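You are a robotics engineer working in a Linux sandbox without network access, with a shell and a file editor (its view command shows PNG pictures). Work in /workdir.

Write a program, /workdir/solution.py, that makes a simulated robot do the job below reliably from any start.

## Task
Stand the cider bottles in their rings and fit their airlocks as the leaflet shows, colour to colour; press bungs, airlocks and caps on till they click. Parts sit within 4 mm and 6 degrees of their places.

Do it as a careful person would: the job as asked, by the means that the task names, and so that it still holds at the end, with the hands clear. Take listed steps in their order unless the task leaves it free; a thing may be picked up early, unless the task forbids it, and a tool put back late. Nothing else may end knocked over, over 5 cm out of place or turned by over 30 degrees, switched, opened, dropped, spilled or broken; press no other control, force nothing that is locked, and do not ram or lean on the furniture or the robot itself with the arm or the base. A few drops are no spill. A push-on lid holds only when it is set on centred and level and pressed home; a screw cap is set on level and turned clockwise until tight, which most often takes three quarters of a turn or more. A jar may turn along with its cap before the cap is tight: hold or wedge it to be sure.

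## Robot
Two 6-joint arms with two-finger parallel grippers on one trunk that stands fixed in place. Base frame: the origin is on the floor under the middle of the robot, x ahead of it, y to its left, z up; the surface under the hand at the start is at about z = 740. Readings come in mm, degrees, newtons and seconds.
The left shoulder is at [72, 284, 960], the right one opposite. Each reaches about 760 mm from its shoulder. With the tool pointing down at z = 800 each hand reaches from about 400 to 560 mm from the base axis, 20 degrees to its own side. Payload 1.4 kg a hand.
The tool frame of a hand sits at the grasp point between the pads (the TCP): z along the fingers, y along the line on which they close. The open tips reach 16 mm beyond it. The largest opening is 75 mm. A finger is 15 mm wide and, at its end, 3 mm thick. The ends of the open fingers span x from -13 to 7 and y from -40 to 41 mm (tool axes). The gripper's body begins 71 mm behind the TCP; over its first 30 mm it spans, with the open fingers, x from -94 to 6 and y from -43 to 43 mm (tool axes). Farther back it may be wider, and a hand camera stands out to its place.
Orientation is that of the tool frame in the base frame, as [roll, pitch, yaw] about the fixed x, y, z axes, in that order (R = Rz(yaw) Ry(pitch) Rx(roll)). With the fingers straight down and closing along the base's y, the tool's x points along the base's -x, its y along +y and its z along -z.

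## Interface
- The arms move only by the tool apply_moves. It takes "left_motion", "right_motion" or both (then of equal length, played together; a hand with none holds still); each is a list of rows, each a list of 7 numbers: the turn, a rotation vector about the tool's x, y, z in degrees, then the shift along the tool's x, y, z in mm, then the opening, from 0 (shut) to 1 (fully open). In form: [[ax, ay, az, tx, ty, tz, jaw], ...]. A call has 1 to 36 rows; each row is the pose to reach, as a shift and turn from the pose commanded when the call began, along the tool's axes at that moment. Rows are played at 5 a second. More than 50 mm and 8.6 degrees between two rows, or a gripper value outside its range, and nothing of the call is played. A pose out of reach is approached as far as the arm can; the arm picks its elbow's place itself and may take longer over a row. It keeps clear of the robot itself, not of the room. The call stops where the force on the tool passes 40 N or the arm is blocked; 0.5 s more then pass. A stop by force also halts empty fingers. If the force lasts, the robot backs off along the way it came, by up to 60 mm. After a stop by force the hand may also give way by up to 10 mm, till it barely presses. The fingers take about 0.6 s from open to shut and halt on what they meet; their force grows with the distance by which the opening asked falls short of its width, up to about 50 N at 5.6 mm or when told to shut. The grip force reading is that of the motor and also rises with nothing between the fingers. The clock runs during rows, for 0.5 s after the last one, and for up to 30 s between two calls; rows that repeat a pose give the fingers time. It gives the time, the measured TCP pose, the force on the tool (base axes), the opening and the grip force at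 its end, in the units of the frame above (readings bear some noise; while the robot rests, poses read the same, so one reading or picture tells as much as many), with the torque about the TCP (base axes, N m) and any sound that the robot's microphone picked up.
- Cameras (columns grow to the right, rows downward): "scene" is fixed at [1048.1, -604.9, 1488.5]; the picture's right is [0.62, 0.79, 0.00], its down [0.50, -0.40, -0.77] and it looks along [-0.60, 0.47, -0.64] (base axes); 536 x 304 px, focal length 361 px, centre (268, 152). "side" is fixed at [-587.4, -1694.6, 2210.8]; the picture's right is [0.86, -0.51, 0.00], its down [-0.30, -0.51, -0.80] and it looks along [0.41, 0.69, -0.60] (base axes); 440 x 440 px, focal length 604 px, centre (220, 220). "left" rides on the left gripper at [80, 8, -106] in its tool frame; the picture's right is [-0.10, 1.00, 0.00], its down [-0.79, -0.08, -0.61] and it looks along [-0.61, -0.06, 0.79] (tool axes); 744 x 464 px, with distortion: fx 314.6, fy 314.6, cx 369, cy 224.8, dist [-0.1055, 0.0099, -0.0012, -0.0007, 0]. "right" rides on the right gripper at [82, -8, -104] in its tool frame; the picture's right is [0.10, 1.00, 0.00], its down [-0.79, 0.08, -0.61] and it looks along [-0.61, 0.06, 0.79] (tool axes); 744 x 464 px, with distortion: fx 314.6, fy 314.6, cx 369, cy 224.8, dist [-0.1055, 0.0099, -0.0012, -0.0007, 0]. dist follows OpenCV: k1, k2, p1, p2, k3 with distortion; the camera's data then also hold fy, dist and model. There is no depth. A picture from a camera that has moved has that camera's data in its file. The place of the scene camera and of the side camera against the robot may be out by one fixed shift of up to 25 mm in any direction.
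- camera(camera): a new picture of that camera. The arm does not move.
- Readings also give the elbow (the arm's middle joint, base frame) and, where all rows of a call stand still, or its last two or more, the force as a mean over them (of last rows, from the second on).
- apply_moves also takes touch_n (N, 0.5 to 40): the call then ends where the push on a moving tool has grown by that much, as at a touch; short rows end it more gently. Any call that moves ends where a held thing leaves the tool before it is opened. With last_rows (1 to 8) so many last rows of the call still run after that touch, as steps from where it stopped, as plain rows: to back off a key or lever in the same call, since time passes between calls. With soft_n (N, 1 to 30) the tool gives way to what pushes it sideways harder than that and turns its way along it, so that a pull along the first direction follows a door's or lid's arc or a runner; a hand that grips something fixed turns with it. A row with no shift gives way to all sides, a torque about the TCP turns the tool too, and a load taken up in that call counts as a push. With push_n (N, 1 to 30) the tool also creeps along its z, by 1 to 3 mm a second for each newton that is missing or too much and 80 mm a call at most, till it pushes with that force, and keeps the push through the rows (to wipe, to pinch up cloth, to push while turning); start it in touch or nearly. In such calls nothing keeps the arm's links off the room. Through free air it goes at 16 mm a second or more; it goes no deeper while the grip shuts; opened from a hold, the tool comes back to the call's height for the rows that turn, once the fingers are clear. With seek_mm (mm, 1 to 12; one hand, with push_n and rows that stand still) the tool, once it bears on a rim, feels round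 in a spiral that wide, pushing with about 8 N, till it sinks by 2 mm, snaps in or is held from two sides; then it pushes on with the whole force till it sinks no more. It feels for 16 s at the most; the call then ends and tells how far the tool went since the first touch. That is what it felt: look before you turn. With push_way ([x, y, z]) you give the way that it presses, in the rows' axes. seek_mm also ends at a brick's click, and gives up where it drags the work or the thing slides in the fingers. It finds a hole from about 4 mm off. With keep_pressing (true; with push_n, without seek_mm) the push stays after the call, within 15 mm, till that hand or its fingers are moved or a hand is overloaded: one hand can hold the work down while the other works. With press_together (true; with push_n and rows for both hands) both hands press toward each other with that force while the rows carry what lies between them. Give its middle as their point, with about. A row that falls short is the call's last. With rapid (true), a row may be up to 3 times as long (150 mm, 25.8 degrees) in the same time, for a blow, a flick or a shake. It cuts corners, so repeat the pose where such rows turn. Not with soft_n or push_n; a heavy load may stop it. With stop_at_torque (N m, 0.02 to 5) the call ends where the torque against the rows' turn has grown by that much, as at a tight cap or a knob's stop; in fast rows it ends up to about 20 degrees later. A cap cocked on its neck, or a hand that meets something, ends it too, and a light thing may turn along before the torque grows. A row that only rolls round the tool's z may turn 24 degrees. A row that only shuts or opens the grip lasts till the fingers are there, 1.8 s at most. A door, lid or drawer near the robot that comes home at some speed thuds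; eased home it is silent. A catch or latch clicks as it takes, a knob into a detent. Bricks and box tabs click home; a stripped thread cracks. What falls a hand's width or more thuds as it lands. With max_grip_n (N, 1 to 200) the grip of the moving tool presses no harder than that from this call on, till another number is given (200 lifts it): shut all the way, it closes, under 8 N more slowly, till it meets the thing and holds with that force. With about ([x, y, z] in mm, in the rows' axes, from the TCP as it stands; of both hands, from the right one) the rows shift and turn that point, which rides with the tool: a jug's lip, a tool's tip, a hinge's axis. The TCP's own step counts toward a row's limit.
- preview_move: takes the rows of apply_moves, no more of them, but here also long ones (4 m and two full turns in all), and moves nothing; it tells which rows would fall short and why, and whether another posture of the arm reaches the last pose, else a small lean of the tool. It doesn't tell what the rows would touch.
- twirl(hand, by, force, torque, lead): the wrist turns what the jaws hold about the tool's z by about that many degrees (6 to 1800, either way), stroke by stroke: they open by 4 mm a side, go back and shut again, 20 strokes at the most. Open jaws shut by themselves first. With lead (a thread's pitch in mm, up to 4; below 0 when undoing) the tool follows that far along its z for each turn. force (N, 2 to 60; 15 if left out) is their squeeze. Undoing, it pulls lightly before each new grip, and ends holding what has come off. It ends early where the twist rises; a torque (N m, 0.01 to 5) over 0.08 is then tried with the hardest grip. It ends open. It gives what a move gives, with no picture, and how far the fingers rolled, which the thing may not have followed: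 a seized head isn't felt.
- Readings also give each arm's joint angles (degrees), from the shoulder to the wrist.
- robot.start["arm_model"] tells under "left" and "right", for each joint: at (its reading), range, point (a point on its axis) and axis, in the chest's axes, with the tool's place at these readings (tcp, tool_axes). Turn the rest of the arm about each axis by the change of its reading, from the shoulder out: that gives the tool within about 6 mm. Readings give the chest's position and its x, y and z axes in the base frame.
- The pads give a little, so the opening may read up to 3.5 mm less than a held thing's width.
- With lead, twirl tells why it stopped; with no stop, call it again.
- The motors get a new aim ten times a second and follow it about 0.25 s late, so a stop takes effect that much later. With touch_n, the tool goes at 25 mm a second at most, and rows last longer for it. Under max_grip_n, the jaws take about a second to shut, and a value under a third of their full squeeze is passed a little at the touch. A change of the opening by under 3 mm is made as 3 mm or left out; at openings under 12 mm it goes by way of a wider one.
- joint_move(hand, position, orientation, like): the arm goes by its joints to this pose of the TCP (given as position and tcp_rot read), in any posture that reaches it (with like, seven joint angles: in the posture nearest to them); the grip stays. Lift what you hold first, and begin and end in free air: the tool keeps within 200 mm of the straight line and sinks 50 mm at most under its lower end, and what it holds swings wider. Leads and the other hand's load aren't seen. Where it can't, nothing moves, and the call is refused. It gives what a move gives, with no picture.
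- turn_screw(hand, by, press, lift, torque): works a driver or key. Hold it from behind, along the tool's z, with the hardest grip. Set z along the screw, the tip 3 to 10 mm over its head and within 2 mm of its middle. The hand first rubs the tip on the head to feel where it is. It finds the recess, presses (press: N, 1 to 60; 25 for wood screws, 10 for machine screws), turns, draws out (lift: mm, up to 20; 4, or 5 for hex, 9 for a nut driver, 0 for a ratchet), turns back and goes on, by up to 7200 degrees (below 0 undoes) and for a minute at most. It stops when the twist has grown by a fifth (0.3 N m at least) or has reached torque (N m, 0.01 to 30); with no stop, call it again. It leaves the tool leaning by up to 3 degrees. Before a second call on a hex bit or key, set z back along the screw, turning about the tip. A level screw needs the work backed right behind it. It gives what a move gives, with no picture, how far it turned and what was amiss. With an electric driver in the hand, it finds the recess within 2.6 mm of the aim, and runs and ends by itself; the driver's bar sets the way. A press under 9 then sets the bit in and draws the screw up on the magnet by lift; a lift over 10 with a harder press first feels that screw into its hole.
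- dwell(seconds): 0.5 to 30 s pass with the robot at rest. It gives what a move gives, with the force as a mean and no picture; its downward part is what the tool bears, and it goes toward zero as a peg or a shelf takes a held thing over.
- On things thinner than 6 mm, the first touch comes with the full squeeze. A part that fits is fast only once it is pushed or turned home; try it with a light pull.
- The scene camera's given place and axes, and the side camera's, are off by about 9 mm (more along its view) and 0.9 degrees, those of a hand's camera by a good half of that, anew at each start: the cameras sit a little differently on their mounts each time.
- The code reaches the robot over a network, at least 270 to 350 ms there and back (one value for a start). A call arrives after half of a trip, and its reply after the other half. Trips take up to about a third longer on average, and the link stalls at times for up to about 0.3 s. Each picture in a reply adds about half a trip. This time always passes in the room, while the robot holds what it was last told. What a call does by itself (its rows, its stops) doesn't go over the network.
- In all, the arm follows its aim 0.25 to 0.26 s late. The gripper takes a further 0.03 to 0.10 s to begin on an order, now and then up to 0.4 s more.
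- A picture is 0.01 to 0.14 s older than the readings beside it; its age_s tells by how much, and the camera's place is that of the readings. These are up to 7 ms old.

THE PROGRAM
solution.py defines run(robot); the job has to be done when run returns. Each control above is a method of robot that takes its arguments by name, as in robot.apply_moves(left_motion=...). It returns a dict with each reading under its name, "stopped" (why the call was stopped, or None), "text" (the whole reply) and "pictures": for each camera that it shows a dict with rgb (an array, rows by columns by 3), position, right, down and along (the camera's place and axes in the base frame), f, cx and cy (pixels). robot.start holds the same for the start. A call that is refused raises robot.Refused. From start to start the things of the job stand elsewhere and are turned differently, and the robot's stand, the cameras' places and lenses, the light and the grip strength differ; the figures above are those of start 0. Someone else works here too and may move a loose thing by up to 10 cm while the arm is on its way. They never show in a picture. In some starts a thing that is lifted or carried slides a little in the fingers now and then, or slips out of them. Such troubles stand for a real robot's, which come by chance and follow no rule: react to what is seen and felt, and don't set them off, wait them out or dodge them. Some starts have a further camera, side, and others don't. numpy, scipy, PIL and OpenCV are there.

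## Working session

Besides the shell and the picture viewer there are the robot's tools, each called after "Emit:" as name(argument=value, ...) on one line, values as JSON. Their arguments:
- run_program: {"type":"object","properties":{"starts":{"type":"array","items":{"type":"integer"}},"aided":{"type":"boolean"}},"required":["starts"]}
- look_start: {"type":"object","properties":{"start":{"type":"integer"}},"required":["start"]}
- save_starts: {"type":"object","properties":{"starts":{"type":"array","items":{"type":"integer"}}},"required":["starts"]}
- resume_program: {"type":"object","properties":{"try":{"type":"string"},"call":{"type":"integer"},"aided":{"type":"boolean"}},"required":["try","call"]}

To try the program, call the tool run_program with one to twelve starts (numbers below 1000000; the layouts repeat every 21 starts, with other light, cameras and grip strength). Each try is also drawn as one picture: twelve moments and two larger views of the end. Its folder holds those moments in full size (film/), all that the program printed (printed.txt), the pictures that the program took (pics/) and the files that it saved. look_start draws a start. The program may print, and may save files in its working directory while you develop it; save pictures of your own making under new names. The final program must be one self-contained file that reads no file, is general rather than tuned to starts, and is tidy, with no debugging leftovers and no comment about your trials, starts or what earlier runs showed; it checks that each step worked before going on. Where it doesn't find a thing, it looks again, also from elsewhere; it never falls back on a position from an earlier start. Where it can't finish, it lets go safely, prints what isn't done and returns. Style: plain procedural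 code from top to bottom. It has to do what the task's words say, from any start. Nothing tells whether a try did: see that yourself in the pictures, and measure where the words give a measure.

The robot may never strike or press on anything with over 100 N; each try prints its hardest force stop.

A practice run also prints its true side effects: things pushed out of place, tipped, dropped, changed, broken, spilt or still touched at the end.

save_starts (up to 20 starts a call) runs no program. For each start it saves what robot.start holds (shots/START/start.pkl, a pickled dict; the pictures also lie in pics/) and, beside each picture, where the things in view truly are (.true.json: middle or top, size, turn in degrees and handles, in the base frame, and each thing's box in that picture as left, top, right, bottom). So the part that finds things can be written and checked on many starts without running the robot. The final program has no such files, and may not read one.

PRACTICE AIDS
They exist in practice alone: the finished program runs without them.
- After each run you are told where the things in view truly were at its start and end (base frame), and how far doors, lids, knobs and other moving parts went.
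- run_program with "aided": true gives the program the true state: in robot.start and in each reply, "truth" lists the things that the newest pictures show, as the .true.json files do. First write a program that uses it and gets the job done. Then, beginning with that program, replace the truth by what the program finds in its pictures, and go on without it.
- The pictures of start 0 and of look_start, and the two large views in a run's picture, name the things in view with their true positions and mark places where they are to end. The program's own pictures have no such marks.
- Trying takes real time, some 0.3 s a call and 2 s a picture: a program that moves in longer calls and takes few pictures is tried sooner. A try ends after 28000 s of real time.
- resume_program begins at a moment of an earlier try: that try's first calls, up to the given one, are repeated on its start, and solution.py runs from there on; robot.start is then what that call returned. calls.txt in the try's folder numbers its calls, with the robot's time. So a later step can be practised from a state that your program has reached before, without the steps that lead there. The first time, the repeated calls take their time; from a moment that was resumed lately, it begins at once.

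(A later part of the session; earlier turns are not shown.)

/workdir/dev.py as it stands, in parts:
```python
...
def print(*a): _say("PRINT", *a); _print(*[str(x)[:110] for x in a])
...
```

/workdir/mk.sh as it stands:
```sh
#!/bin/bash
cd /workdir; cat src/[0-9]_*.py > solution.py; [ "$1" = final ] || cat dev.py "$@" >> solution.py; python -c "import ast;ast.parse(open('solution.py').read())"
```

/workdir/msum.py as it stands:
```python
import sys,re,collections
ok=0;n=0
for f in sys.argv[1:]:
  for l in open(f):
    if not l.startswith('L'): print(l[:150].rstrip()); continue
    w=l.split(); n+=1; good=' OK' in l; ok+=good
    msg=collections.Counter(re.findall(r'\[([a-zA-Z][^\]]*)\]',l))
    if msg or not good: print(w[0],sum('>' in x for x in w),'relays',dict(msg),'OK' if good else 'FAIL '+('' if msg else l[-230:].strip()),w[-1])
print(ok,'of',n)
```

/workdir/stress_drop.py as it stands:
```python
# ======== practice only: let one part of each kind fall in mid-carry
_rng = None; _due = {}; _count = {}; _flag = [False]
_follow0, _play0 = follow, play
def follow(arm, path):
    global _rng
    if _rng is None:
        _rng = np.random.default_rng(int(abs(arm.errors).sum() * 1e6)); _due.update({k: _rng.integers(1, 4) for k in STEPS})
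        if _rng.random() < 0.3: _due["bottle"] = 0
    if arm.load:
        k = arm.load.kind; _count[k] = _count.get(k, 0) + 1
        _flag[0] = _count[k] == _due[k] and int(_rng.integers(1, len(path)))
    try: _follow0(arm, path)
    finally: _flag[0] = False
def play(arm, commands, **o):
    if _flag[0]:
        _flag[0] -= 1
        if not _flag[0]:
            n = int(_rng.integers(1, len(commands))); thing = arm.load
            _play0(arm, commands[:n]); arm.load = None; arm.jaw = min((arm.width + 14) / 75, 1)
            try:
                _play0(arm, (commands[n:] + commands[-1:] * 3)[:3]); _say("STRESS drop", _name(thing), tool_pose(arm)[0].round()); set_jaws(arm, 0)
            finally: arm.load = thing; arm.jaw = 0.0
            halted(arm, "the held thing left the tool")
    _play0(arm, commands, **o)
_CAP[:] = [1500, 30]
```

```bash
cd /workdir; export OMP_NUM_THREADS=1; cut -c1-4 mock_a.out mock_b.out | tr '\n' ' '; cp mock_a.out o1.out; cp mock_b.out o2.out; (FALL=1 timeout 1500 python mock.py 0 1 2 3 4 5 6 7 8 9 10 > mock_a.out 2>&1 &) ; FALL=1 timeout 1500 python mock.py 11 12 13 14 15 16 17 18 19 20 > mock_b.out 2>&1; sleep 20; python msum.py mock_a.out mock_b.out
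```

```text
L0 b L1 b L2 c L3 b L4 b L5 a L6 f L7 b L8 a L9 b L11  L12  L13  L14  L15  L16  L17  L18  L19  L20  
Still running in the background as job /tmp/bash_jobs.1000/c7715ff347af (pid 30513).
```

```bash
cd /workdir; sleep 60; pgrep -f mock.py; python msum.py mock_a.out mock_b.out; grep -o "cap-[rgb]180).*" mock_b.out | head -0; grep -oh " cap-.*|" mock_a.out mock_b.out | grep -oh "cap-[rgb]:[lr][-0-9]*>*" | tr '\n' ' ' | cut -c1-1500
```

```text
L5 6 relays {} FAIL 36 bot-r:l36 bot-b:l36 flo-w:r50> bun-r:r56> bun-r:l16 bun-g:l40 bun-b:l48> bun-b:l-20 air-g:l-16 air-r:r32> air-r:l-16 air-b:l28> NOPATH[ -5. 555. 796. -36.  28.  -0.][ 38. 322. 786.   0.  28.  -0.][14. 25.] | 266c 1795r 79p 47s 47s
20 of 21
cap-g:r28 cap-b:r28 cap-r:r-28> cap-r:l28 cap-b:r52> cap-b:l32 cap-r:l24 cap-g:l44 cap-b:l24> cap-b:l24 cap-r:l52> cap-r:l24 cap-g:l24 cap-b:r52> cap-b:r36 cap-r:r16> cap-r:l24 cap-g:l28 cap-r:l52> cap-r:l16 cap-b:l16 cap-g:l16 cap-r:r52> cap-r:l28 cap-g:r32 cap-b:r24 cap-r:r20> cap-r:l20 cap-b:l20 cap-g:l52> cap-g:l20 cap-b:r52> cap-b:l28 cap-g:l28 cap-r:l28 cap-g:l28 cap-r:r52> cap-r:l24 cap-b:l36 cap-b:l52> cap-b:l20 cap-r:l24 cap-g:l20 cap-b:r36 cap-g:r52> cap-g:r36 cap-r:l40 cap-g:r46 cap-r:l40 cap-b:l52> cap-b:l36 cap-b:r32 cap-r:l52> cap-r:l24 cap-g:r42 cap-b:l32> cap-b:l24 cap-g:l52> cap-g:l20 cap-r:l20 cap-g:r52> cap-g:r28 cap-b:r24 cap-r:l32 cap-g:l36> cap-b:l24> cap-g:l52> cap-g:l28 cap-b:l28 cap-r:l28 cap-b:l42> cap-b:l28 cap-r:l46 cap-g:l52> cap-g:l24 cap-g:r28> cap-g:l28 cap-r:r52> cap-r:l28 cap-b:l52> cap-b:r36 cap-r:l16> cap-r:l24 cap-g:l52> cap-g:l24 cap-b:l24 cap-b:l52> cap-b:r28 cap-r:l28 cap-g:r36 
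```

```bash
cd /workdir; rm -f o1.out o2.out; cp -r src src_066; bash mk.sh; python - <<'E'
import numpy as np,os
used={int(d.split('start')[1]) for d in os.listdir('runs') if 'start' in d}
res={824195, 660753, 377674, 582215, 568440, 287440, 245987, 884304, 484318, 860891, 772377, 408112, 436484,389802, 224911, 237407, 401418, 896830, 728306, 945300, 867454, 231008, 263412, 417826, 578624, 246783, 256633, 919961, 760782, 235195, 866393, 272556, 500239, 738107}
rng=np.random.default_rng(66)
for rep in range(3):
    out=[]
    for l in range(21):
        while True:
            n=int(rng.integers(5000,47000))*21+l
            if n not in used|res: break
        used.add(n); out.append(n)
    print(out)
E
```

```text
[935907, 919717, 329744, 716061, 674629, 169328, 749475, 655585, 832133, 521754, 913384, 853829, 652293, 195691, 831950, 490911, 851755, 510758, 541272, 906568, 984353]
[803334, 372562, 572210, 268110, 226741, 837926, 750315, 600166, 307490, 883017, 399493, 909731, 231033, 977563, 328769, 841254, 518884, 488141, 337089, 505636, 322139]
[388143, 670321, 775028, 599490, 905923, 186695, 908907, 691663, 430655, 931527, 647167, 693452, 166815, 766219, 840413, 306741, 542299, 509099, 442971, 771958, 702281]
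```

Emit:
run_program(starts=[541272,906568,984353,935907,919717,329744,716061,674629,169328], aided=true)

```text
start 541272: the program ran to its end; ended at 1333 s after 688 calls; force stops 0; side effects: none; picture: runs/066_start541272/film.png
truly, at the start (base frame, mm): red trial bottle middle [401.0, 384.0, 812.0], turned 25.0 degrees; airlock float middle [664.0, -67.0, 762.0], turned -143.0 degrees; green trial bottle middle [539.0, 309.0, 812.0], turned 108.0 degrees; airlock float middle [518.0, -112.0, 762.0], turned -142.0 degrees; blue trial bottle middle [390.0, 160.0, 812.0], turned -61.0 degrees; airlock float middle [276.0, -287.0, 762.0], turned -173.0 degrees; red bung middle [569.0, -361.0, 753.0], turned 17.0 degrees; red airlock middle [515.0, -422.0, 757.0], turned -15.0 degrees; red airlock cap middle [748.0, -91.0, 747.0], turned -9.0 degrees; green bung middle [464.0, -206.0, 753.0], turned 49.0 degrees; green airlock middle [587.0, 106.0, 757.0], turned -54.0 degrees; green airlock cap middle [589.0, -9.0, 747.0], turned 171.0 degrees; blue bung middle [630.0, -332.0, 753.0], turned 129.0 degrees; blue airlock middle [428.0, -434.0, 757.0], turned -48.0 degrees; blue airlock cap middle [378.0, -227.0, 747.0], turned -43.0 degrees
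truly, at the end (base frame, mm): red trial bottle middle [499.0, 201.0, 832.0], turned -2.0 degrees; airlock float middle [499.0, 201.0, 959.0], turned -91.0 degrees; green trial bottle middle [499.0, 99.0, 832.0], turned 82.0 degrees; airlock float middle [497.0, 100.0, 959.0], turned -145.0 degrees; blue trial bottle middle [500.0, -1.0, 832.0], turned -81.0 degrees; airlock float middle [500.0, -3.0, 959.0], turned -149.0 degrees; red bung middle [499.0, 201.0, 906.0], turned 95.0 degrees; red airlock middle [499.0, 201.0, 944.0], turned 146.0 degrees; red airlock cap middle [499.0, 201.0, 983.0], turned 52.0 degrees; green bung middle [499.0, 99.0, 906.0], turned 77.0 degrees; green airlock middle [499.0, 99.0, 944.0], turned 159.0 degrees; green airlock cap middle [499.0, 99.0, 983.0], turned -138.0 degrees; blue bung middle [500.0, -1.0, 906.0], turned 166.0 degrees; blue airlock middle [500.0, -1.0, 944.0], turned -150.0 degrees; blue airlock cap middle [500.0, -1.0, 983.0], turned -17.0 degrees
red airlock: it has moved
All three bottles are fitted.
calls 688 pics 149 t 1333 cpu 121

start 906568: the program ran to its end; ended at 1311 s after 719 calls; force stops 0; side effects: none; picture: runs/066_start906568/film.png
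truly, at the start (base frame, mm): red trial bottle middle [348.0, 501.0, 812.0], turned 9.0 degrees; airlock float middle [498.0, -273.0, 762.0], turned -152.0 degrees; green trial bottle middle [624.0, 633.0, 812.0], turned -71.0 degrees; airlock float middle [566.0, -27.0, 762.0], turned -78.0 degrees; blue trial bottle middle [404.0, 318.0, 812.0], turned 80.0 degrees; airlock float middle [677.0, 190.0, 762.0], turned -31.0 degrees; red bung middle [536.0, -145.0, 753.0], turned 51.0 degrees; red airlock middle [344.0, 147.0, 757.0], turned -27.0 degrees; red airlock cap middle [602.0, 209.0, 747.0], turned 49.0 degrees; green bung middle [658.0, -212.0, 753.0], turned -32.0 degrees; green airlock middle [721.0, -47.0, 757.0], turned 86.0 degrees; green airlock cap middle [513.0, 52.0, 747.0], turned 76.0 degrees; blue bung middle [388.0, -103.0, 753.0], turned 89.0 degrees; blue airlock middle [424.0, -222.0, 757.0], turned -141.0 degrees; blue airlock cap middle [383.0, 95.0, 747.0], turned 146.0 degrees; airlock rack middle [650.0, -4.0, 755.0], turned -91.0 degrees
truly, at the end (base frame, mm): red trial bottle middle [500.0, 400.0, 832.0], turned -13.0 degrees; airlock float middle [499.0, 199.0, 959.0], turned -103.0 degrees; green trial bottle middle [499.0, 300.0, 832.0], turned -52.0 degrees; airlock float middle [498.0, 299.0, 959.0], turned -45.0 degrees; blue trial bottle middle [502.0, 199.0, 832.0], turned 64.0 degrees; airlock float middle [498.0, 398.0, 959.0], turned -9.0 degrees; red bung middle [500.0, 400.0, 906.0], turned 107.0 degrees; red airlock middle [500.0, 400.0, 944.0], turned -148.0 degrees; red airlock cap middle [500.0, 400.0, 983.0], turned 74.0 degrees; green bung middle [499.0, 300.0, 906.0], turned 57.0 degrees; green airlock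 middle [499.0, 300.0, 944.0], turned 168.0 degrees; green airlock cap middle [499.0, 300.0, 983.0], turned 105.0 degrees; blue bung middle [502.0, 199.0, 906.0], turned 129.0 degrees; blue airlock middle [502.0, 199.0, 944.0], turned 175.0 degrees; blue airlock cap middle [502.0, 199.0, 983.0], turned 166.0 degrees
green airlock: no hand can get at it
green airlock: no hand can get at it
All three bottles are fitted.
calls 719 pics 152 t 1310 cpu 106

start 984353: the program ran to its end; ended at 1164 s after 601 calls; force stops 0; side effects: none; picture: runs/066_start984353/film.png
truly, at the start (base frame, mm): red trial bottle middle [477.0, 330.0, 812.0], turned 156.0 degrees; airlock float middle [706.0, -69.0, 762.0], turned 98.0 degrees; green trial bottle middle [364.0, 179.0, 812.0], turned 60.0 degrees; airlock float middle [637.0, 36.0, 762.0], turned -93.0 degrees; blue trial bottle middle [616.0, 133.0, 812.0], turned -61.0 degrees; airlock float middle [279.0, -333.0, 762.0], turned 175.0 degrees; red bung middle [635.0, -102.0, 753.0], turned 169.0 degrees; red airlock middle [568.0, -406.0, 757.0], turned 13.0 degrees; red airlock cap middle [309.0, -57.0, 747.0], turned -40.0 degrees; green bung middle [681.0, -489.0, 753.0], turned -74.0 degrees; green airlock middle [447.0, -449.0, 757.0], turned 19.0 degrees; green airlock cap middle [367.0, -346.0, 747.0], turned -127.0 degrees; blue bung middle [490.0, -554.0, 753.0], turned 2.0 degrees; blue airlock middle [374.0, -353.0, 771.0], turned 130.0 degrees; blue airlock cap middle [350.0, 70.0, 747.0], turned 81.0 degrees
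truly, at the end (base frame, mm): red trial bottle middle [498.0, 100.0, 832.0], turned 128.0 degrees; airlock float middle [497.0, 101.0, 959.0], turned 130.0 degrees; green trial bottle middle [500.0, 0.0, 832.0], turned 37.0 degrees; airlock float middle [500.0, 0.0, 959.0], turned -32.0 degrees; blue trial bottle middle [501.0, -100.0, 832.0], turned -87.0 degrees; airlock float middle [502.0, -101.0, 959.0], turned -149.0 degrees; red bung middle [498.0, 100.0, 906.0], turned 178.0 degrees; red airlock middle [498.0, 100.0, 944.0], turned 149.0 degrees; red airlock cap middle [498.0, 100.0, 983.0], turned -9.0 degrees; green bung middle [500.0, 0.0, 906.0], turned -16.0 degrees; green airlock middle [500.0, 0.0, 944.0], turned -112.0 degrees; green airlock cap middle [500.0, 0.0, 983.0], turned -83.0 degrees; blue bung middle [501.0, -100.0, 906.0], turned 55.0 degrees; blue airlock middle [501.0, -100.0, 944.0], turned -137.0 degrees; blue airlock cap middle [501.0, -100.0, 983.0], turned 51.0 degrees
green bung: it has moved
white float: something is in the way
All three bottles are fitted.
calls 601 pics 142 t 1164 cpu 82

start 935907: the program ran to its end; ended at 1202 s after 627 calls; force stops 0; side effects: none; picture: runs/066_start935907/film.png
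truly, at the start (base frame, mm): red trial bottle middle [316.0, 210.0, 812.0], turned -42.0 degrees; airlock float middle [316.0, -224.0, 762.0], turned 169.0 degrees; green trial bottle middle [641.0, -34.0, 812.0], turned 47.0 degrees; airlock float middle [488.0, -501.0, 762.0], turned 174.0 degrees; blue trial bottle middle [628.0, 107.0, 812.0], turned 46.0 degrees; airlock float middle [739.0, -301.0, 762.0], turned -62.0 degrees; red bung middle [262.0, -297.0, 753.0], turned -41.0 degrees; red airlock middle [524.0, -539.0, 757.0], turned 75.0 degrees; red airlock cap middle [336.0, -394.0, 747.0], turned -163.0 degrees; green bung middle [321.0, -492.0, 753.0], turned -78.0 degrees; green airlock middle [522.0, -249.0, 757.0], turned -110.0 degrees; green airlock cap middle [495.0, -595.0, 747.0], turned 54.0 degrees; blue bung middle [532.0, -426.0, 753.0], turned -126.0 degrees; blue airlock middle [599.0, -146.0, 757.0], turned -10.0 degrees; blue airlock cap middle [463.0, -331.0, 747.0], turned 29.0 degrees; airlock rack middle [610.0, -350.0, 755.0], turned -90.0 degrees
truly, at the end (base frame, mm): red trial bottle middle [500.0, 49.0, 832.0], turned -68.0 degrees; airlock float middle [500.0, -148.0, 959.0], turned 151.0 degrees; green trial bottle middle [501.0, -50.0, 832.0], turned 52.0 degrees; airlock float middle [499.0, -50.0, 959.0], turned -131.0 degrees; blue trial bottle middle [500.0, -149.0, 832.0], turned 29.0 degrees; airlock float middle [498.0, 49.0, 959.0], turned -23.0 degrees; red bung middle [500.0, 49.0, 906.0], turned -75.0 degrees; red airlock middle [500.0, 49.0, 944.0], turned 51.0 degrees; red airlock cap middle [500.0, 49.0, 983.0], turned -85.0 degrees; green bung middle [501.0, -50.0, 906.0], turned -10.0 degrees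; green airlock middle [501.0, -50.0, 944.0], turned 87.0 degrees; green airlock cap middle [501.0, -50.0, 983.0], turned 119.0 degrees; blue bung middle [500.0, -149.0, 906.0], turned -93.0 degrees; blue airlock middle [500.0, -149.0, 944.0], turned 170.0 degrees; blue airlock cap middle [500.0, -149.0, 983.0], turned 52.0 degrees
All three bottles are fitted.
calls 627 pics 143 t 1201 cpu 79

start 919717: the program ran to its end; ended at 1303 s after 660 calls; force stops 0; side effects: none; picture: runs/066_start919717/film.png
truly, at the start (base frame, mm): red trial bottle middle [383.0, 270.0, 812.0], turned 114.0 degrees; airlock float middle [385.0, 109.0, 762.0], turned 156.0 degrees; green trial bottle middle [633.0, 67.0, 812.0], turned -15.0 degrees; airlock float middle [437.0, -283.0, 762.0], turned 41.0 degrees; blue trial bottle middle [666.0, 365.0, 812.0], turned 40.0 degrees; airlock float middle [503.0, -267.0, 762.0], turned 58.0 degrees; red bung middle [576.0, -28.0, 753.0], turned -114.0 degrees; red airlock middle [452.0, -200.0, 757.0], turned -46.0 degrees; red airlock cap middle [372.0, -11.0, 747.0], turned -5.0 degrees; green bung middle [728.0, -132.0, 753.0], turned -27.0 degrees; green airlock middle [400.0, -365.0, 757.0], turned 130.0 degrees; green airlock cap middle [285.0, -328.0, 747.0], turned 9.0 degrees; blue bung middle [694.0, -278.0, 753.0], turned -174.0 degrees; blue airlock middle [339.0, -335.0, 757.0], turned -46.0 degrees; blue airlock cap middle [672.0, -54.0, 747.0], turned 130.0 degrees
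truly, at the end (base frame, mm): red trial bottle middle [500.0, 199.0, 832.0], turned 105.0 degrees; airlock float middle [498.0, 1.0, 959.0], turned 132.0 degrees; green trial bottle middle [499.0, 100.0, 832.0], turned -17.0 degrees; airlock float middle [499.0, 101.0, 959.0], turned 74.0 degrees; blue trial bottle middle [501.0, 1.0, 832.0], turned -1.0 degrees; airlock float middle [501.0, 198.0, 959.0], turned 129.0 degrees; red bung middle [500.0, 199.0, 906.0], turned -79.0 degrees; red airlock middle [500.0, 199.0, 944.0], turned -164.0 degrees; red airlock cap middle [500.0, 199.0, 983.0], turned 27.0 degrees; green bung middle [499.0, 100.0, 906.0], turned -4.0 degrees; green airlock middle [499.0, 100.0, 944.0], turned -138.0 degrees; green airlock cap middle [499.0, 100.0, 983.0], turned 55.0 degrees; blue bung middle [501.0, 1.0, 906.0], turned -143.0 degrees; blue airlock middle [501.0, 1.0, 944.0], turned 162.0 degrees; blue airlock cap middle [501.0, 1.0, 983.0], turned 141.0 degrees
red bung: it is not where it was
All three bottles are fitted.
calls 660 pics 144 t 1303 cpu 89

start 329744: the program ran to its end; ended at 1277 s after 676 calls; force stops 0; side effects: none; picture: runs/066_start329744/film.png
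truly, at the start (base frame, mm): red trial bottle middle [652.0, 566.0, 812.0], turned 3.0 degrees; airlock float middle [710.0, 194.0, 762.0], turned 17.0 degrees; green trial bottle middle [315.0, 297.0, 812.0], turned -94.0 degrees; airlock float middle [415.0, 122.0, 762.0], turned -8.0 degrees; blue trial bottle middle [375.0, 572.0, 812.0], turned -60.0 degrees; airlock float middle [585.0, 269.0, 762.0], turned -3.0 degrees; red bung middle [609.0, -137.0, 753.0], turned -59.0 degrees; red airlock middle [635.0, 155.0, 757.0], turned -158.0 degrees; red airlock cap middle [327.0, 11.0, 747.0], turned 59.0 degrees; green bung middle [443.0, -168.0, 753.0], turned -64.0 degrees; green airlock middle [638.0, -220.0, 757.0], turned -63.0 degrees; green airlock cap middle [320.0, 140.0, 747.0], turned -121.0 degrees; blue bung middle [489.0, -104.0, 753.0], turned 65.0 degrees; blue airlock middle [409.0, 203.0, 757.0], turned -126.0 degrees; blue airlock cap middle [645.0, 331.0, 747.0], turned 136.0 degrees; airlock rack middle [610.0, 0.0, 755.0], turned -90.0 degrees
truly, at the end (base frame, mm): red trial bottle middle [501.0, 400.0, 832.0], turned -9.0 degrees; airlock float middle [501.0, 400.0, 959.0], turned 43.0 degrees; green trial bottle middle [501.0, 300.0, 832.0], turned -73.0 degrees; airlock float middle [499.0, 199.0, 959.0], turned -15.0 degrees; blue trial bottle middle [500.0, 199.0, 832.0], turned -114.0 degrees; airlock float middle [500.0, 301.0, 959.0], turned 0.0 degrees; red bung middle [501.0, 400.0, 906.0], turned -10.0 degrees; red airlock middle [501.0, 400.0, 944.0], turned -152.0 degrees; red airlock cap middle [501.0, 400.0, 983.0], turned 120.0 degrees; green bung middle [501.0, 300.0, 906.0], turned -14.0 degrees; green airlock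 middle [501.0, 300.0, 944.0], turned -162.0 degrees; green airlock cap middle [501.0, 300.0, 983.0], turned -89.0 degrees; blue bung middle [500.0, 199.0, 906.0], turned 78.0 degrees; blue airlock middle [500.0, 199.0, 944.0], turned -176.0 degrees; blue airlock cap middle [500.0, 199.0, 983.0], turned 119.0 degrees
All three bottles are fitted.
calls 676 pics 152 t 1277 cpu 112

start 716061: the program ran to its end; ended at 1332 s after 656 calls; force stops 0; side effects: none; picture: runs/066_start716061/film.png
truly, at the start (base frame, mm): red trial bottle middle [318.0, 293.0, 812.0], turned 141.0 degrees; airlock float middle [376.0, -337.0, 762.0], turned -30.0 degrees; green trial bottle middle [598.0, 430.0, 812.0], turned -20.0 degrees; airlock float middle [379.0, 189.0, 762.0], turned -4.0 degrees; blue trial bottle middle [440.0, 383.0, 812.0], turned 132.0 degrees; airlock float middle [368.0, -383.0, 762.0], turned 164.0 degrees; red bung middle [713.0, -319.0, 753.0], turned -15.0 degrees; red airlock middle [475.0, -441.0, 757.0], turned -128.0 degrees; red airlock cap middle [547.0, -342.0, 747.0], turned -136.0 degrees; green bung middle [625.0, -393.0, 753.0], turned 76.0 degrees; green airlock middle [637.0, 56.0, 757.0], turned 70.0 degrees; green airlock cap middle [314.0, -169.0, 747.0], turned -105.0 degrees; blue bung middle [369.0, -33.0, 753.0], turned -147.0 degrees; blue airlock middle [707.0, -170.0, 757.0], turned -88.0 degrees; blue airlock cap middle [666.0, -63.0, 747.0], turned -104.0 degrees
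truly, at the end (base frame, mm): red trial bottle middle [498.0, 200.0, 832.0], turned 151.0 degrees; airlock float middle [501.0, 0.0, 959.0], turned -24.0 degrees; green trial bottle middle [499.0, 99.0, 832.0], turned -59.0 degrees; airlock float middle [497.0, 201.0, 959.0], turned 13.0 degrees; blue trial bottle middle [500.0, 1.0, 832.0], turned 86.0 degrees; airlock float middle [498.0, 100.0, 959.0], turned -126.0 degrees; red bung middle [498.0, 200.0, 906.0], turned 58.0 degrees; red airlock middle [498.0, 200.0, 944.0], turned 155.0 degrees; red airlock cap middle [498.0, 200.0, 983.0], turned -53.0 degrees; green bung middle [499.0, 99.0, 906.0], turned 129.0 degrees; green airlock middle [499.0, 99.0, 944.0], turned 134.0 degrees; green airlock cap middle [499.0, 99.0, 983.0], turned -67.0 degrees; blue bung middle [500.0, 1.0, 906.0], turned -147.0 degrees; blue airlock middle [500.0, 1.0, 944.0], turned 152.0 degrees; blue airlock cap middle [500.0, 1.0, 983.0], turned -89.0 degrees
All three bottles are fitted.
calls 656 pics 145 t 1332 cpu 113

start 674629: the program ran to its end; ended at 1213 s after 652 calls; force stops 0; side effects: none; picture: runs/066_start674629/film.png
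truly, at the start (base frame, mm): red trial bottle middle [329.0, 678.0, 812.0], turned 75.0 degrees; airlock float middle [726.0, 338.0, 762.0], turned -26.0 degrees; green trial bottle middle [-4.0, 742.0, 812.0], turned 27.0 degrees; airlock float middle [488.0, 293.0, 762.0], turned 170.0 degrees; blue trial bottle middle [74.0, 649.0, 812.0], turned -171.0 degrees; airlock float middle [388.0, 488.0, 762.0], turned -143.0 degrees; red bung middle [565.0, 44.0, 753.0], turned 175.0 degrees; red airlock middle [415.0, 274.0, 757.0], turned -98.0 degrees; red airlock cap middle [762.0, 189.0, 747.0], turned 41.0 degrees; green bung middle [542.0, 524.0, 753.0], turned 126.0 degrees; green airlock middle [520.0, 426.0, 757.0], turned 73.0 degrees; green airlock cap middle [508.0, 204.0, 747.0], turned 159.0 degrees; blue bung middle [418.0, 106.0, 753.0], turned -105.0 degrees; blue airlock middle [488.0, 600.0, 758.0], turned 126.0 degrees; blue airlock cap middle [484.0, 545.0, 747.0], turned 132.0 degrees
truly, at the end (base frame, mm): red trial bottle middle [247.0, 530.0, 832.0], turned 71.0 degrees; airlock float middle [247.0, 530.0, 959.0], turned 13.0 degrees; green trial bottle middle [319.0, 460.0, 832.0], turned -41.0 degrees; airlock float middle [319.0, 461.0, 959.0], turned -151.0 degrees; blue trial bottle middle [390.0, 389.0, 832.0], turned 117.0 degrees; airlock float middle [388.0, 387.0, 959.0], turned 152.0 degrees; red bung middle [247.0, 530.0, 906.0], turned -106.0 degrees; red airlock middle [247.0, 530.0, 944.0], turned -129.0 degrees; red airlock cap middle [247.0, 530.0, 983.0], turned 102.0 degrees; green bung middle [319.0, 460.0, 906.0], turned 132.0 degrees; green airlock middle [319.0, 460.0, 944.0], turned -124.0 degrees; green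 airlock cap middle [319.0, 460.0, 983.0], turned -158.0 degrees; blue bung middle [390.0, 389.0, 906.0], turned -60.0 degrees; blue airlock middle [390.0, 389.0, 944.0], turned -156.0 degrees; blue airlock cap middle [390.0, 389.0, 983.0], turned 107.0 degrees
white float: no free way
All three bottles are fitted.
calls 652 pics 144 t 1212 cpu 114

start 169328: the program ran to its end; ended at 1407 s after 729 calls; force stops 0; side effects: none; picture: runs/066_start169328/film.png
truly, at the start (base frame, mm): red trial bottle middle [421.0, 658.0, 812.0], turned 15.0 degrees; airlock float middle [536.0, 342.0, 762.0], turned -152.0 degrees; green trial bottle middle [555.0, 433.0, 812.0], turned -175.0 degrees; airlock float middle [721.0, -133.0, 762.0], turned -161.0 degrees; blue trial bottle middle [439.0, 491.0, 812.0], turned 1.0 degrees; airlock float middle [300.0, 118.0, 762.0], turned 156.0 degrees; red bung middle [735.0, -84.0, 753.0], turned -80.0 degrees; red airlock middle [620.0, -95.0, 757.0], turned 9.0 degrees; red airlock cap middle [559.0, -305.0, 747.0], turned -27.0 degrees; green bung middle [500.0, -180.0, 753.0], turned 57.0 degrees; green airlock middle [531.0, 110.0, 757.0], turned -131.0 degrees; green airlock cap middle [413.0, -134.0, 747.0], turned 85.0 degrees; blue bung middle [324.0, -59.0, 753.0], turned -131.0 degrees; blue airlock middle [639.0, 232.0, 757.0], turned 22.0 degrees; blue airlock cap middle [271.0, -152.0, 747.0], turned 92.0 degrees; airlock rack middle [560.0, -50.0, 755.0], turned -90.0 degrees
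truly, at the end (base frame, mm): red trial bottle middle [451.0, 349.0, 832.0], turned -24.0 degrees; airlock float middle [447.0, 249.0, 959.0], turned 115.0 degrees; green trial bottle middle [449.0, 250.0, 832.0], turned 162.0 degrees; airlock float middle [450.0, 349.0, 959.0], turned -61.0 degrees; blue trial bottle middle [450.0, 149.0, 832.0], turned -47.0 degrees; airlock float middle [448.0, 150.0, 959.0], turned -177.0 degrees; red bung middle [451.0, 349.0, 906.0], turned -15.0 degrees; red airlock middle [451.0, 349.0, 944.0], turned -174.0 degrees; red airlock cap middle [451.0, 349.0, 983.0], turned 116.0 degrees; green bung middle [449.0, 250.0, 906.0], turned 91.0 degrees; green airlock middle [449.0, 250.0, 944.0], turned -174.0 degrees; green airlock cap middle [449.0, 250.0, 983.0], turned 129.0 degrees; blue bung middle [450.0, 149.0, 906.0], turned -97.0 degrees; blue airlock middle [450.0, 149.0, 944.0], turned 36.0 degrees; blue airlock cap middle [450.0, 149.0, 983.0], turned 135.0 degrees
red bung: it slipped from the fingers
blue airlock: it has moved
blue airlock: no free way
red cap: it slipped from the fingers
All three bottles are fitted.
calls 729 pics 161 t 1407 cpu 130
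```

```bash
cd /workdir; cp final_055.py solution.py
```

```text
(no output)
```

```bash
cd /workdir; for r in 066_start674629 066_start169328 066_start906568; do echo == $r; grep -v "locate\|set_jaws\|settle\|     open" runs/$r/trace.txt | grep -B4 -A4 "no free way\|no hand" | sed -E 's/ est\[[^]]*\]//g; s/ +/ /g' | cut -c1-150; done
```

```text
== 066_start674629
489 921.4 look flo-w[1.00 n40 s0.9] t0 err[-2.7 -0.7 -0.3] t0
491 924.1 look flo-w[0.94 n49 s1.7] t0 err[-3. -1.2 -0.3] t0
497 934.6 put_down left 
498 934.6 look flo-w[0.89 n54 s1.6] t1 err[-3.1 -0.9 -1.4] t0
498 934.6 PRINT white float: no free way
498 934.6 recover 
499 943.9 put_down left 
500 943.9 look flo-w[0.92 n55 s1.3] t1 err[-2.6 -0.8 -1.1] t1
504 961.2 look flo-w[0.87 n52 s1.2] t1 err[-2.6 0.3 -3.1] t0
== 066_start169328
419 812.5 look air-b[0.98 n90 s2.9] t91 err[-3.1 0. -0.6] t91
421 815.4 look air-b[0.98 n81 s1.5] t91 err[-3. 0.4 -0.6] t91
425 824.1 put_down left 
426 824.1 look air-b[0.95 n81 s0.8] t91 err[-2.4 2.1 -0.4] t91
426 824.1 PRINT blue airlock: no free way
426 824.1 recover 
427 829.9 put_down left 
428 829.9 look air-b[0.95 n80 s0.4] t90 err[-2.3 -0.1 0. ] t90
432 847.0 look air-b[0.99 n83 s0.5] t89 err[-4.8 0.2 1. ] t93
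== 066_start906568
121 257.0 dip True [-0.9 -0.3 -4.1]
123 259.1 look bot-r[0.74 n35 s1.0] t0 err[ 1.8 -0.6 -0. ] t0 | rin-r UNSEEN[none]
123 259.1 sink True
127 264.5 look bot-r[0.76 n44 s1.5] t0 err[ 2.1 -0.4 0.8] t0
127 264.5 PRINT green airlock: no hand can get at it
127 264.5 recover 
128 267.7 pick bot-b ('l', [3.0, 344.0, 875.0, -0.0, 36.0, 0.0], np.float64(34.0))
131 272.8 look bot-b[0.90 n80 s1.3] t1 err[2.6 1.2 1.2] t0
133 275.6 look bot-b[0.87 n58 s1.7] t1 err[1.9 1.3 1.3] t0
--
149 299.5 dip True [-0.6 0.5 -4.2]
151 301.7 look bot-b[0.87 n40 s0.3] t0 err[0.3 0.2 1. ] t0 | rin-b UNSEEN[none]
151 301.7 sink True
155 307.0 look bot-b[0.83 n48 s1.7] t0 err[0.4 0.3 1.3] t0
155 307.0 PRINT green airlock: no hand can get at it
155 307.0 recover 
156 310.1 search air-g 
162 332.1 pick bun-g ('r', [8.0, 598.0, 769.0, -0.0, 32.0, 0.0], np.float64(34.0))
165 344.9 look bun-g[1.00 n62 s0.9] t0 err[-0. -3.1 -0.4] t0
```

```bash
cd /workdir; bash mk.sh stress_drop.py
```

```text
(no output)
```

Emit:
run_program(starts=[749475,655585,832133,521754,913384,853829], aided=true)

```text
start 749475: the program ran to its end; ended at 1418 s after 717 calls; force stops 0; side effects: none; picture: runs/067_start749475/film.png
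truly, at the start (base frame, mm): red trial bottle middle [300.0, 390.0, 812.0], turned -46.0 degrees; airlock float middle [599.0, 64.0, 762.0], turned -158.0 degrees; green trial bottle middle [401.0, 257.0, 812.0], turned 152.0 degrees; airlock float middle [691.0, -13.0, 762.0], turned 84.0 degrees; blue trial bottle middle [698.0, 323.0, 812.0], turned 107.0 degrees; airlock float middle [610.0, -109.0, 762.0], turned 139.0 degrees; red bung middle [452.0, -256.0, 753.0], turned -89.0 degrees; red airlock middle [652.0, -178.0, 757.0], turned -95.0 degrees; red airlock cap middle [518.0, -227.0, 747.0], turned -147.0 degrees; green bung middle [556.0, -467.0, 753.0], turned -137.0 degrees; green airlock middle [502.0, -369.0, 757.0], turned 85.0 degrees; green airlock cap middle [460.0, -497.0, 747.0], turned 53.0 degrees; blue bung middle [442.0, -347.0, 753.0], turned -4.0 degrees; blue airlock middle [689.0, -285.0, 757.0], turned -83.0 degrees; blue airlock cap middle [299.0, -242.0, 747.0], turned 108.0 degrees; airlock rack middle [598.0, -297.0, 755.0], turned -90.0 degrees
truly, at the end (base frame, mm): red trial bottle middle [500.0, 100.0, 832.0], turned -112.0 degrees; airlock float middle [502.0, 101.0, 959.0], turned -74.0 degrees; green trial bottle middle [499.0, -1.0, 832.0], turned 125.0 degrees; airlock float middle [502.0, -100.0, 959.0], turned 4.0 degrees; blue trial bottle middle [500.0, -100.0, 832.0], turned 62.0 degrees; airlock float middle [501.0, -1.0, 959.0], turned 113.0 degrees; red bung middle [500.0, 100.0, 906.0], turned -52.0 degrees; red airlock middle [500.0, 100.0, 944.0], turned -173.0 degrees; red airlock cap middle [500.0, 100.0, 983.0], turned -111.0 degrees; green bung middle [499.0, -1.0, 906.0], turned -83.0 degrees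; green airlock middle [499.0, -1.0, 944.0], turned -144.0 degrees; green airlock cap middle [499.0, -1.0, 983.0], turned 113.0 degrees; blue bung middle [500.0, -100.0, 906.0], turned 2.0 degrees; blue airlock middle [500.0, -100.0, 944.0], turned -30.0 degrees; blue airlock cap middle [500.0, -100.0, 983.0], turned 83.0 degrees
blue bung: it has moved
blue bung: it slipped from the fingers
blue airlock: it slipped from the fingers
white float: it slipped from the fingers
white float: no hand can get at it
blue cap: it slipped from the fingers
All three bottles are fitted.
calls 717 pics 164 t 1418 cpu 111

start 655585: the program ran to its end; ended at 1786 s after 866 calls; force stops 0; side effects: none; picture: runs/067_start655585/film.png
truly, at the start (base frame, mm): red trial bottle middle [254.0, 376.0, 812.0], turned 31.0 degrees; airlock float middle [604.0, -92.0, 762.0], turned -86.0 degrees; green trial bottle middle [430.0, 594.0, 812.0], turned -20.0 degrees; airlock float middle [556.0, 168.0, 762.0], turned 19.0 degrees; blue trial bottle middle [586.0, 613.0, 812.0], turned -75.0 degrees; airlock float middle [474.0, 174.0, 762.0], turned 59.0 degrees; red bung middle [401.0, -42.0, 753.0], turned 84.0 degrees; red airlock middle [432.0, 13.0, 757.0], turned -82.0 degrees; red airlock cap middle [628.0, -162.0, 747.0], turned 27.0 degrees; green bung middle [543.0, -220.0, 753.0], turned 33.0 degrees; green airlock middle [612.0, -4.0, 757.0], turned -33.0 degrees; green airlock cap middle [341.0, 30.0, 747.0], turned -33.0 degrees; blue bung middle [688.0, -75.0, 753.0], turned 176.0 degrees; blue airlock middle [642.0, 153.0, 757.0], turned 104.0 degrees; blue airlock cap middle [580.0, 283.0, 747.0], turned 23.0 degrees; airlock rack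 middle [547.0, 46.0, 755.0], turned -86.0 degrees
truly, at the end (base frame, mm): red trial bottle middle [448.0, 450.0, 832.0], turned 1.0 degrees; airlock float middle [450.0, 450.0, 959.0], turned -28.0 degrees; green trial bottle middle [450.0, 349.0, 832.0], turned -51.0 degrees; airlock float middle [449.0, 349.0, 959.0], turned -77.0 degrees; blue trial bottle middle [450.0, 250.0, 832.0], turned -113.0 degrees; airlock float middle [450.0, 251.0, 959.0], turned -35.0 degrees; red bung middle [448.0, 450.0, 906.0], turned 164.0 degrees; red airlock middle [448.0, 450.0, 944.0], turned 112.0 degrees; red airlock cap middle [448.0, 450.0, 983.0], turned 117.0 degrees; green bung middle [450.0, 349.0, 906.0], turned 95.0 degrees; green airlock middle [450.0, 349.0, 944.0], turned 19.0 degrees; green airlock cap middle [450.0, 349.0, 983.0], turned 76.0 degrees; blue bung middle [450.0, 250.0, 906.0], turned -129.0 degrees; blue airlock middle [450.0, 250.0, 944.0], turned 165.0 degrees; blue airlock cap middle [450.0, 250.0, 983.0], turned -116.0 degrees
blue bung: it has moved
green bung: it slipped from the fingers
green airlock: it slipped from the fingers
white float: it slipped from the fingers
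blue cap: it slipped from the fingers
green cap: it has moved
blue cap: it has moved
All three bottles are fitted.
calls 866 pics 191 t 1786 cpu 180

start 832133: the program ran to its end; ended at 1467 s after 753 calls; force stops 0; side effects: none; picture: runs/067_start832133/film.png
truly, at the start (base frame, mm): red trial bottle middle [348.0, 626.0, 812.0], turned 42.0 degrees; airlock float middle [365.0, -272.0, 762.0], turned -139.0 degrees; green trial bottle middle [353.0, 196.0, 812.0], turned 69.0 degrees; airlock float middle [689.0, 47.0, 762.0], turned -157.0 degrees; blue trial bottle middle [405.0, 333.0, 812.0], turned -5.0 degrees; airlock float middle [488.0, -81.0, 762.0], turned 90.0 degrees; red bung middle [570.0, -301.0, 753.0], turned 9.0 degrees; red airlock middle [659.0, 167.0, 757.0], turned 130.0 degrees; red airlock cap middle [385.0, -124.0, 747.0], turned -171.0 degrees; green bung middle [670.0, -42.0, 753.0], turned 92.0 degrees; green airlock middle [685.0, -281.0, 757.0], turned -129.0 degrees; green airlock cap middle [413.0, -38.0, 747.0], turned 127.0 degrees; blue bung middle [703.0, -166.0, 753.0], turned -35.0 degrees; blue airlock middle [504.0, -159.0, 757.0], turned -33.0 degrees; blue airlock cap middle [637.0, -328.0, 747.0], turned 175.0 degrees
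truly, at the end (base frame, mm): red trial bottle middle [500.0, 302.0, 832.0], turned 23.0 degrees; airlock float middle [500.0, 102.0, 959.0], turned -103.0 degrees; green trial bottle middle [501.0, 200.0, 832.0], turned 76.0 degrees; airlock float middle [500.0, 199.0, 959.0], turned -37.0 degrees; blue trial bottle middle [500.0, 100.0, 832.0], turned -35.0 degrees; airlock float middle [501.0, 303.0, 959.0], turned 132.0 degrees; red bung middle [500.0, 302.0, 906.0], turned 95.0 degrees; red airlock middle [500.0, 302.0, 944.0], turned 55.0 degrees; red airlock cap middle [500.0, 302.0, 983.0], turned -118.0 degrees; green bung middle [501.0, 200.0, 906.0], turned 100.0 degrees; green airlock middle [501.0, 200.0, 944.0], turned -136.0 degrees; green airlock cap middle [501.0, 200.0, 983.0], turned 158.0 degrees; blue bung middle [500.0, 100.0, 906.0], turned -16.0 degrees; blue airlock middle [500.0, 100.0, 944.0], turned 171.0 degrees; blue airlock cap middle [500.0, 100.0, 983.0], turned -141.0 degrees
red bung: it slipped from the fingers
red airlock: it slipped from the fingers
green airlock: it has moved
white float: it slipped from the fingers
red cap: it slipped from the fingers
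All three bottles are fitted.
calls 753 pics 171 t 1467 cpu 134

start 521754: the program ran to its end; ended at 2589 s after 1135 calls; force stops 0; side effects: cider cap blue on the floor; picture: runs/067_start521754/film.png
truly, at the start (base frame, mm): red trial bottle middle [308.0, 357.0, 812.0], turned 43.0 degrees; airlock float middle [593.0, 228.0, 762.0], turned -39.0 degrees; green trial bottle middle [421.0, 272.0, 812.0], turned -125.0 degrees; airlock float middle [595.0, -16.0, 762.0], turned 85.0 degrees; blue trial bottle middle [365.0, 156.0, 812.0], turned -176.0 degrees; airlock float middle [710.0, -34.0, 762.0], turned 113.0 degrees; red bung middle [542.0, -431.0, 753.0], turned -129.0 degrees; red airlock middle [469.0, -431.0, 757.0], turned -168.0 degrees; red airlock cap middle [434.0, -288.0, 747.0], turned 81.0 degrees; green bung middle [683.0, -269.0, 753.0], turned -126.0 degrees; green airlock middle [552.0, -303.0, 757.0], turned 151.0 degrees; green airlock cap middle [359.0, 38.0, 747.0], turned -154.0 degrees; blue bung middle [678.0, 39.0, 753.0], turned 162.0 degrees; blue airlock middle [426.0, -196.0, 757.0], turned -142.0 degrees; blue airlock cap middle [282.0, -67.0, 747.0], turned -26.0 degrees
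truly, at the end (base frame, mm): 
red bung: it slipped from the fingers
green airlock: it slipped from the fingers
red airlock: something is in the way
blue airlock: it slipped from the fingers
white float: it slipped from the fingers
blue cap: it slipped from the fingers
blue cap: not found
blue cap: not found
blue cap: not found
blue cap: not found
Not fitted: blue cap
calls 1135 pics 306 t 2589 cpu 202

start 913384: the program ran to its end; ended at 1689 s after 804 calls; force stops 0; side effects: none; picture: runs/067_start913384/film.png
truly, at the start (base frame, mm): red trial bottle middle [333.0, 676.0, 812.0], turned -108.0 degrees; airlock float middle [332.0, 320.0, 762.0], turned 8.0 degrees; green trial bottle middle [521.0, 682.0, 812.0], turned 90.0 degrees; airlock float middle [273.0, 175.0, 762.0], turned -177.0 degrees; blue trial bottle middle [623.0, 442.0, 812.0], turned 102.0 degrees; airlock float middle [583.0, 215.0, 762.0], turned -74.0 degrees; red bung middle [652.0, -16.0, 753.0], turned 48.0 degrees; red airlock middle [629.0, 103.0, 757.0], turned -27.0 degrees; red airlock cap middle [356.0, 122.0, 747.0], turned 38.0 degrees; green bung middle [629.0, 162.0, 753.0], turned -30.0 degrees; green airlock middle [557.0, 361.0, 757.0], turned -39.0 degrees; green airlock cap middle [249.0, -48.0, 747.0], turned 126.0 degrees; blue bung middle [366.0, -181.0, 753.0], turned -82.0 degrees; blue airlock middle [526.0, 173.0, 757.0], turned -76.0 degrees; blue airlock cap middle [474.0, -177.0, 747.0], turned 94.0 degrees; airlock rack middle [560.0, 50.0, 755.0], turned -90.0 degrees
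truly, at the end (base frame, mm): red trial bottle middle [451.0, 449.0, 832.0], turned -142.0 degrees; airlock float middle [449.0, 352.0, 959.0], turned 11.0 degrees; green trial bottle middle [450.0, 351.0, 832.0], turned 58.0 degrees; airlock float middle [450.0, 252.0, 959.0], turned -123.0 degrees; blue trial bottle middle [451.0, 251.0, 832.0], turned 81.0 degrees; airlock float middle [452.0, 448.0, 959.0], turned -73.0 degrees; red bung middle [451.0, 449.0, 906.0], turned 93.0 degrees; red airlock middle [451.0, 449.0, 944.0], turned -34.0 degrees; red airlock cap middle [451.0, 449.0, 983.0], turned 91.0 degrees; green bung middle [450.0, 351.0, 906.0], turned 38.0 degrees; green airlock middle [450.0, 351.0, 944.0], turned 94.0 degrees; green airlock cap middle [450.0, 351.0, 983.0], turned 2.0 degrees; blue bung middle [451.0, 251.0, 906.0], turned 105.0 degrees; blue airlock middle [451.0, 251.0, 944.0], turned -85.0 degrees; blue airlock cap middle [451.0, 251.0, 983.0], turned 136.0 degrees
blue bung: it slipped from the fingers
red airlock: it slipped from the fingers
white float: it slipped from the fingers
green cap: it slipped from the fingers
green cap: it has moved
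All three bottles are fitted.
calls 804 pics 190 t 1689 cpu 152

start 853829: the program ran to its end; ended at 1813 s after 975 calls; force stops 5, the hardest at 41 N; side effects: none; picture: runs/067_start853829/film.png
truly, at the start (base frame, mm): red trial bottle middle [500.0, 321.0, 812.0], turned 119.0 degrees; airlock float middle [456.0, -482.0, 762.0], turned 139.0 degrees; green trial bottle middle [604.0, 411.0, 812.0], turned -73.0 degrees; airlock float middle [342.0, -225.0, 762.0], turned 5.0 degrees; blue trial bottle middle [681.0, 137.0, 812.0], turned -54.0 degrees; airlock float middle [320.0, -400.0, 762.0], turned -173.0 degrees; red bung middle [754.0, -285.0, 753.0], turned 109.0 degrees; red airlock middle [483.0, -361.0, 757.0], turned -176.0 degrees; red airlock cap middle [451.0, -229.0, 747.0], turned -177.0 degrees; green bung middle [566.0, -329.0, 753.0], turned 58.0 degrees; green airlock middle [619.0, -227.0, 757.0], turned -5.0 degrees; green airlock cap middle [509.0, -557.0, 747.0], turned -62.0 degrees; blue bung middle [539.0, -268.0, 753.0], turned -8.0 degrees; blue airlock middle [367.0, -424.0, 757.0], turned -100.0 degrees; blue airlock cap middle [676.0, -194.0, 747.0], turned 58.0 degrees; airlock rack middle [660.0, -350.0, 755.0], turned -90.0 degrees
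truly, at the end (base frame, mm): red trial bottle middle [550.0, 51.0, 832.0], turned 89.0 degrees; airlock float middle [551.0, 51.0, 959.0], turned -153.0 degrees; green trial bottle middle [550.0, -52.0, 832.0], turned -120.0 degrees; airlock float middle [552.0, -52.0, 959.0], turned 30.0 degrees; blue trial bottle middle [551.0, -150.0, 832.0], turned -107.0 degrees; airlock float middle [551.0, -148.0, 959.0], turned -113.0 degrees; red bung middle [550.0, 51.0, 906.0], turned 147.0 degrees; red airlock middle [550.0, 51.0, 944.0], turned -157.0 degrees; red airlock cap middle [550.0, 51.0, 983.0], turned -166.0 degrees; green bung middle [550.0, -52.0, 906.0], turned 89.0 degrees; green airlock middle [550.0, -52.0, 944.0], turned 15.0 degrees; green airlock cap middle [550.0, -52.0, 983.0], turned -6.0 degrees; blue bung middle [551.0, -150.0, 906.0], turned -51.0 degrees; blue airlock middle [551.0, -150.0, 944.0], turned -163.0 degrees; blue airlock cap middle [551.0, -150.0, 983.0], turned 55.0 degrees
blue bung: it slipped from the fingers
blue bung: it has moved
blue bung: the held part is not seen
blue bung: the held part is not seen
green airlock: it slipped from the fingers
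white float: it slipped from the fingers
red cap: it slipped from the fingers
red cap: stopped in row 2 (left hand): the force on the tool passed its limit at 40 N (the readings are from a
red cap: no click
red cap: stopped in row 2 (left hand): the force on the tool passed its limit at 40 N (the readings are from a
red cap: stopped in row 2 (left hand): the force on the tool passed its limit at 40 N (the readings are from a
red cap: no click
red cap: no click
red cap: stopped in row 2 (left hand): the force on the tool passed its limit at 40 N (the readings are from a
red cap: no click
red cap: no click
red cap: stopped in row 2 (left hand): the force on the tool passed its limit at 41 N (the readings are from a
Not fitted: red cap
calls 975 pics 189 t 1813 cpu 122
```

```bash
cd /workdir; cp final_055.py solution.py
```

```text
(no output)
```

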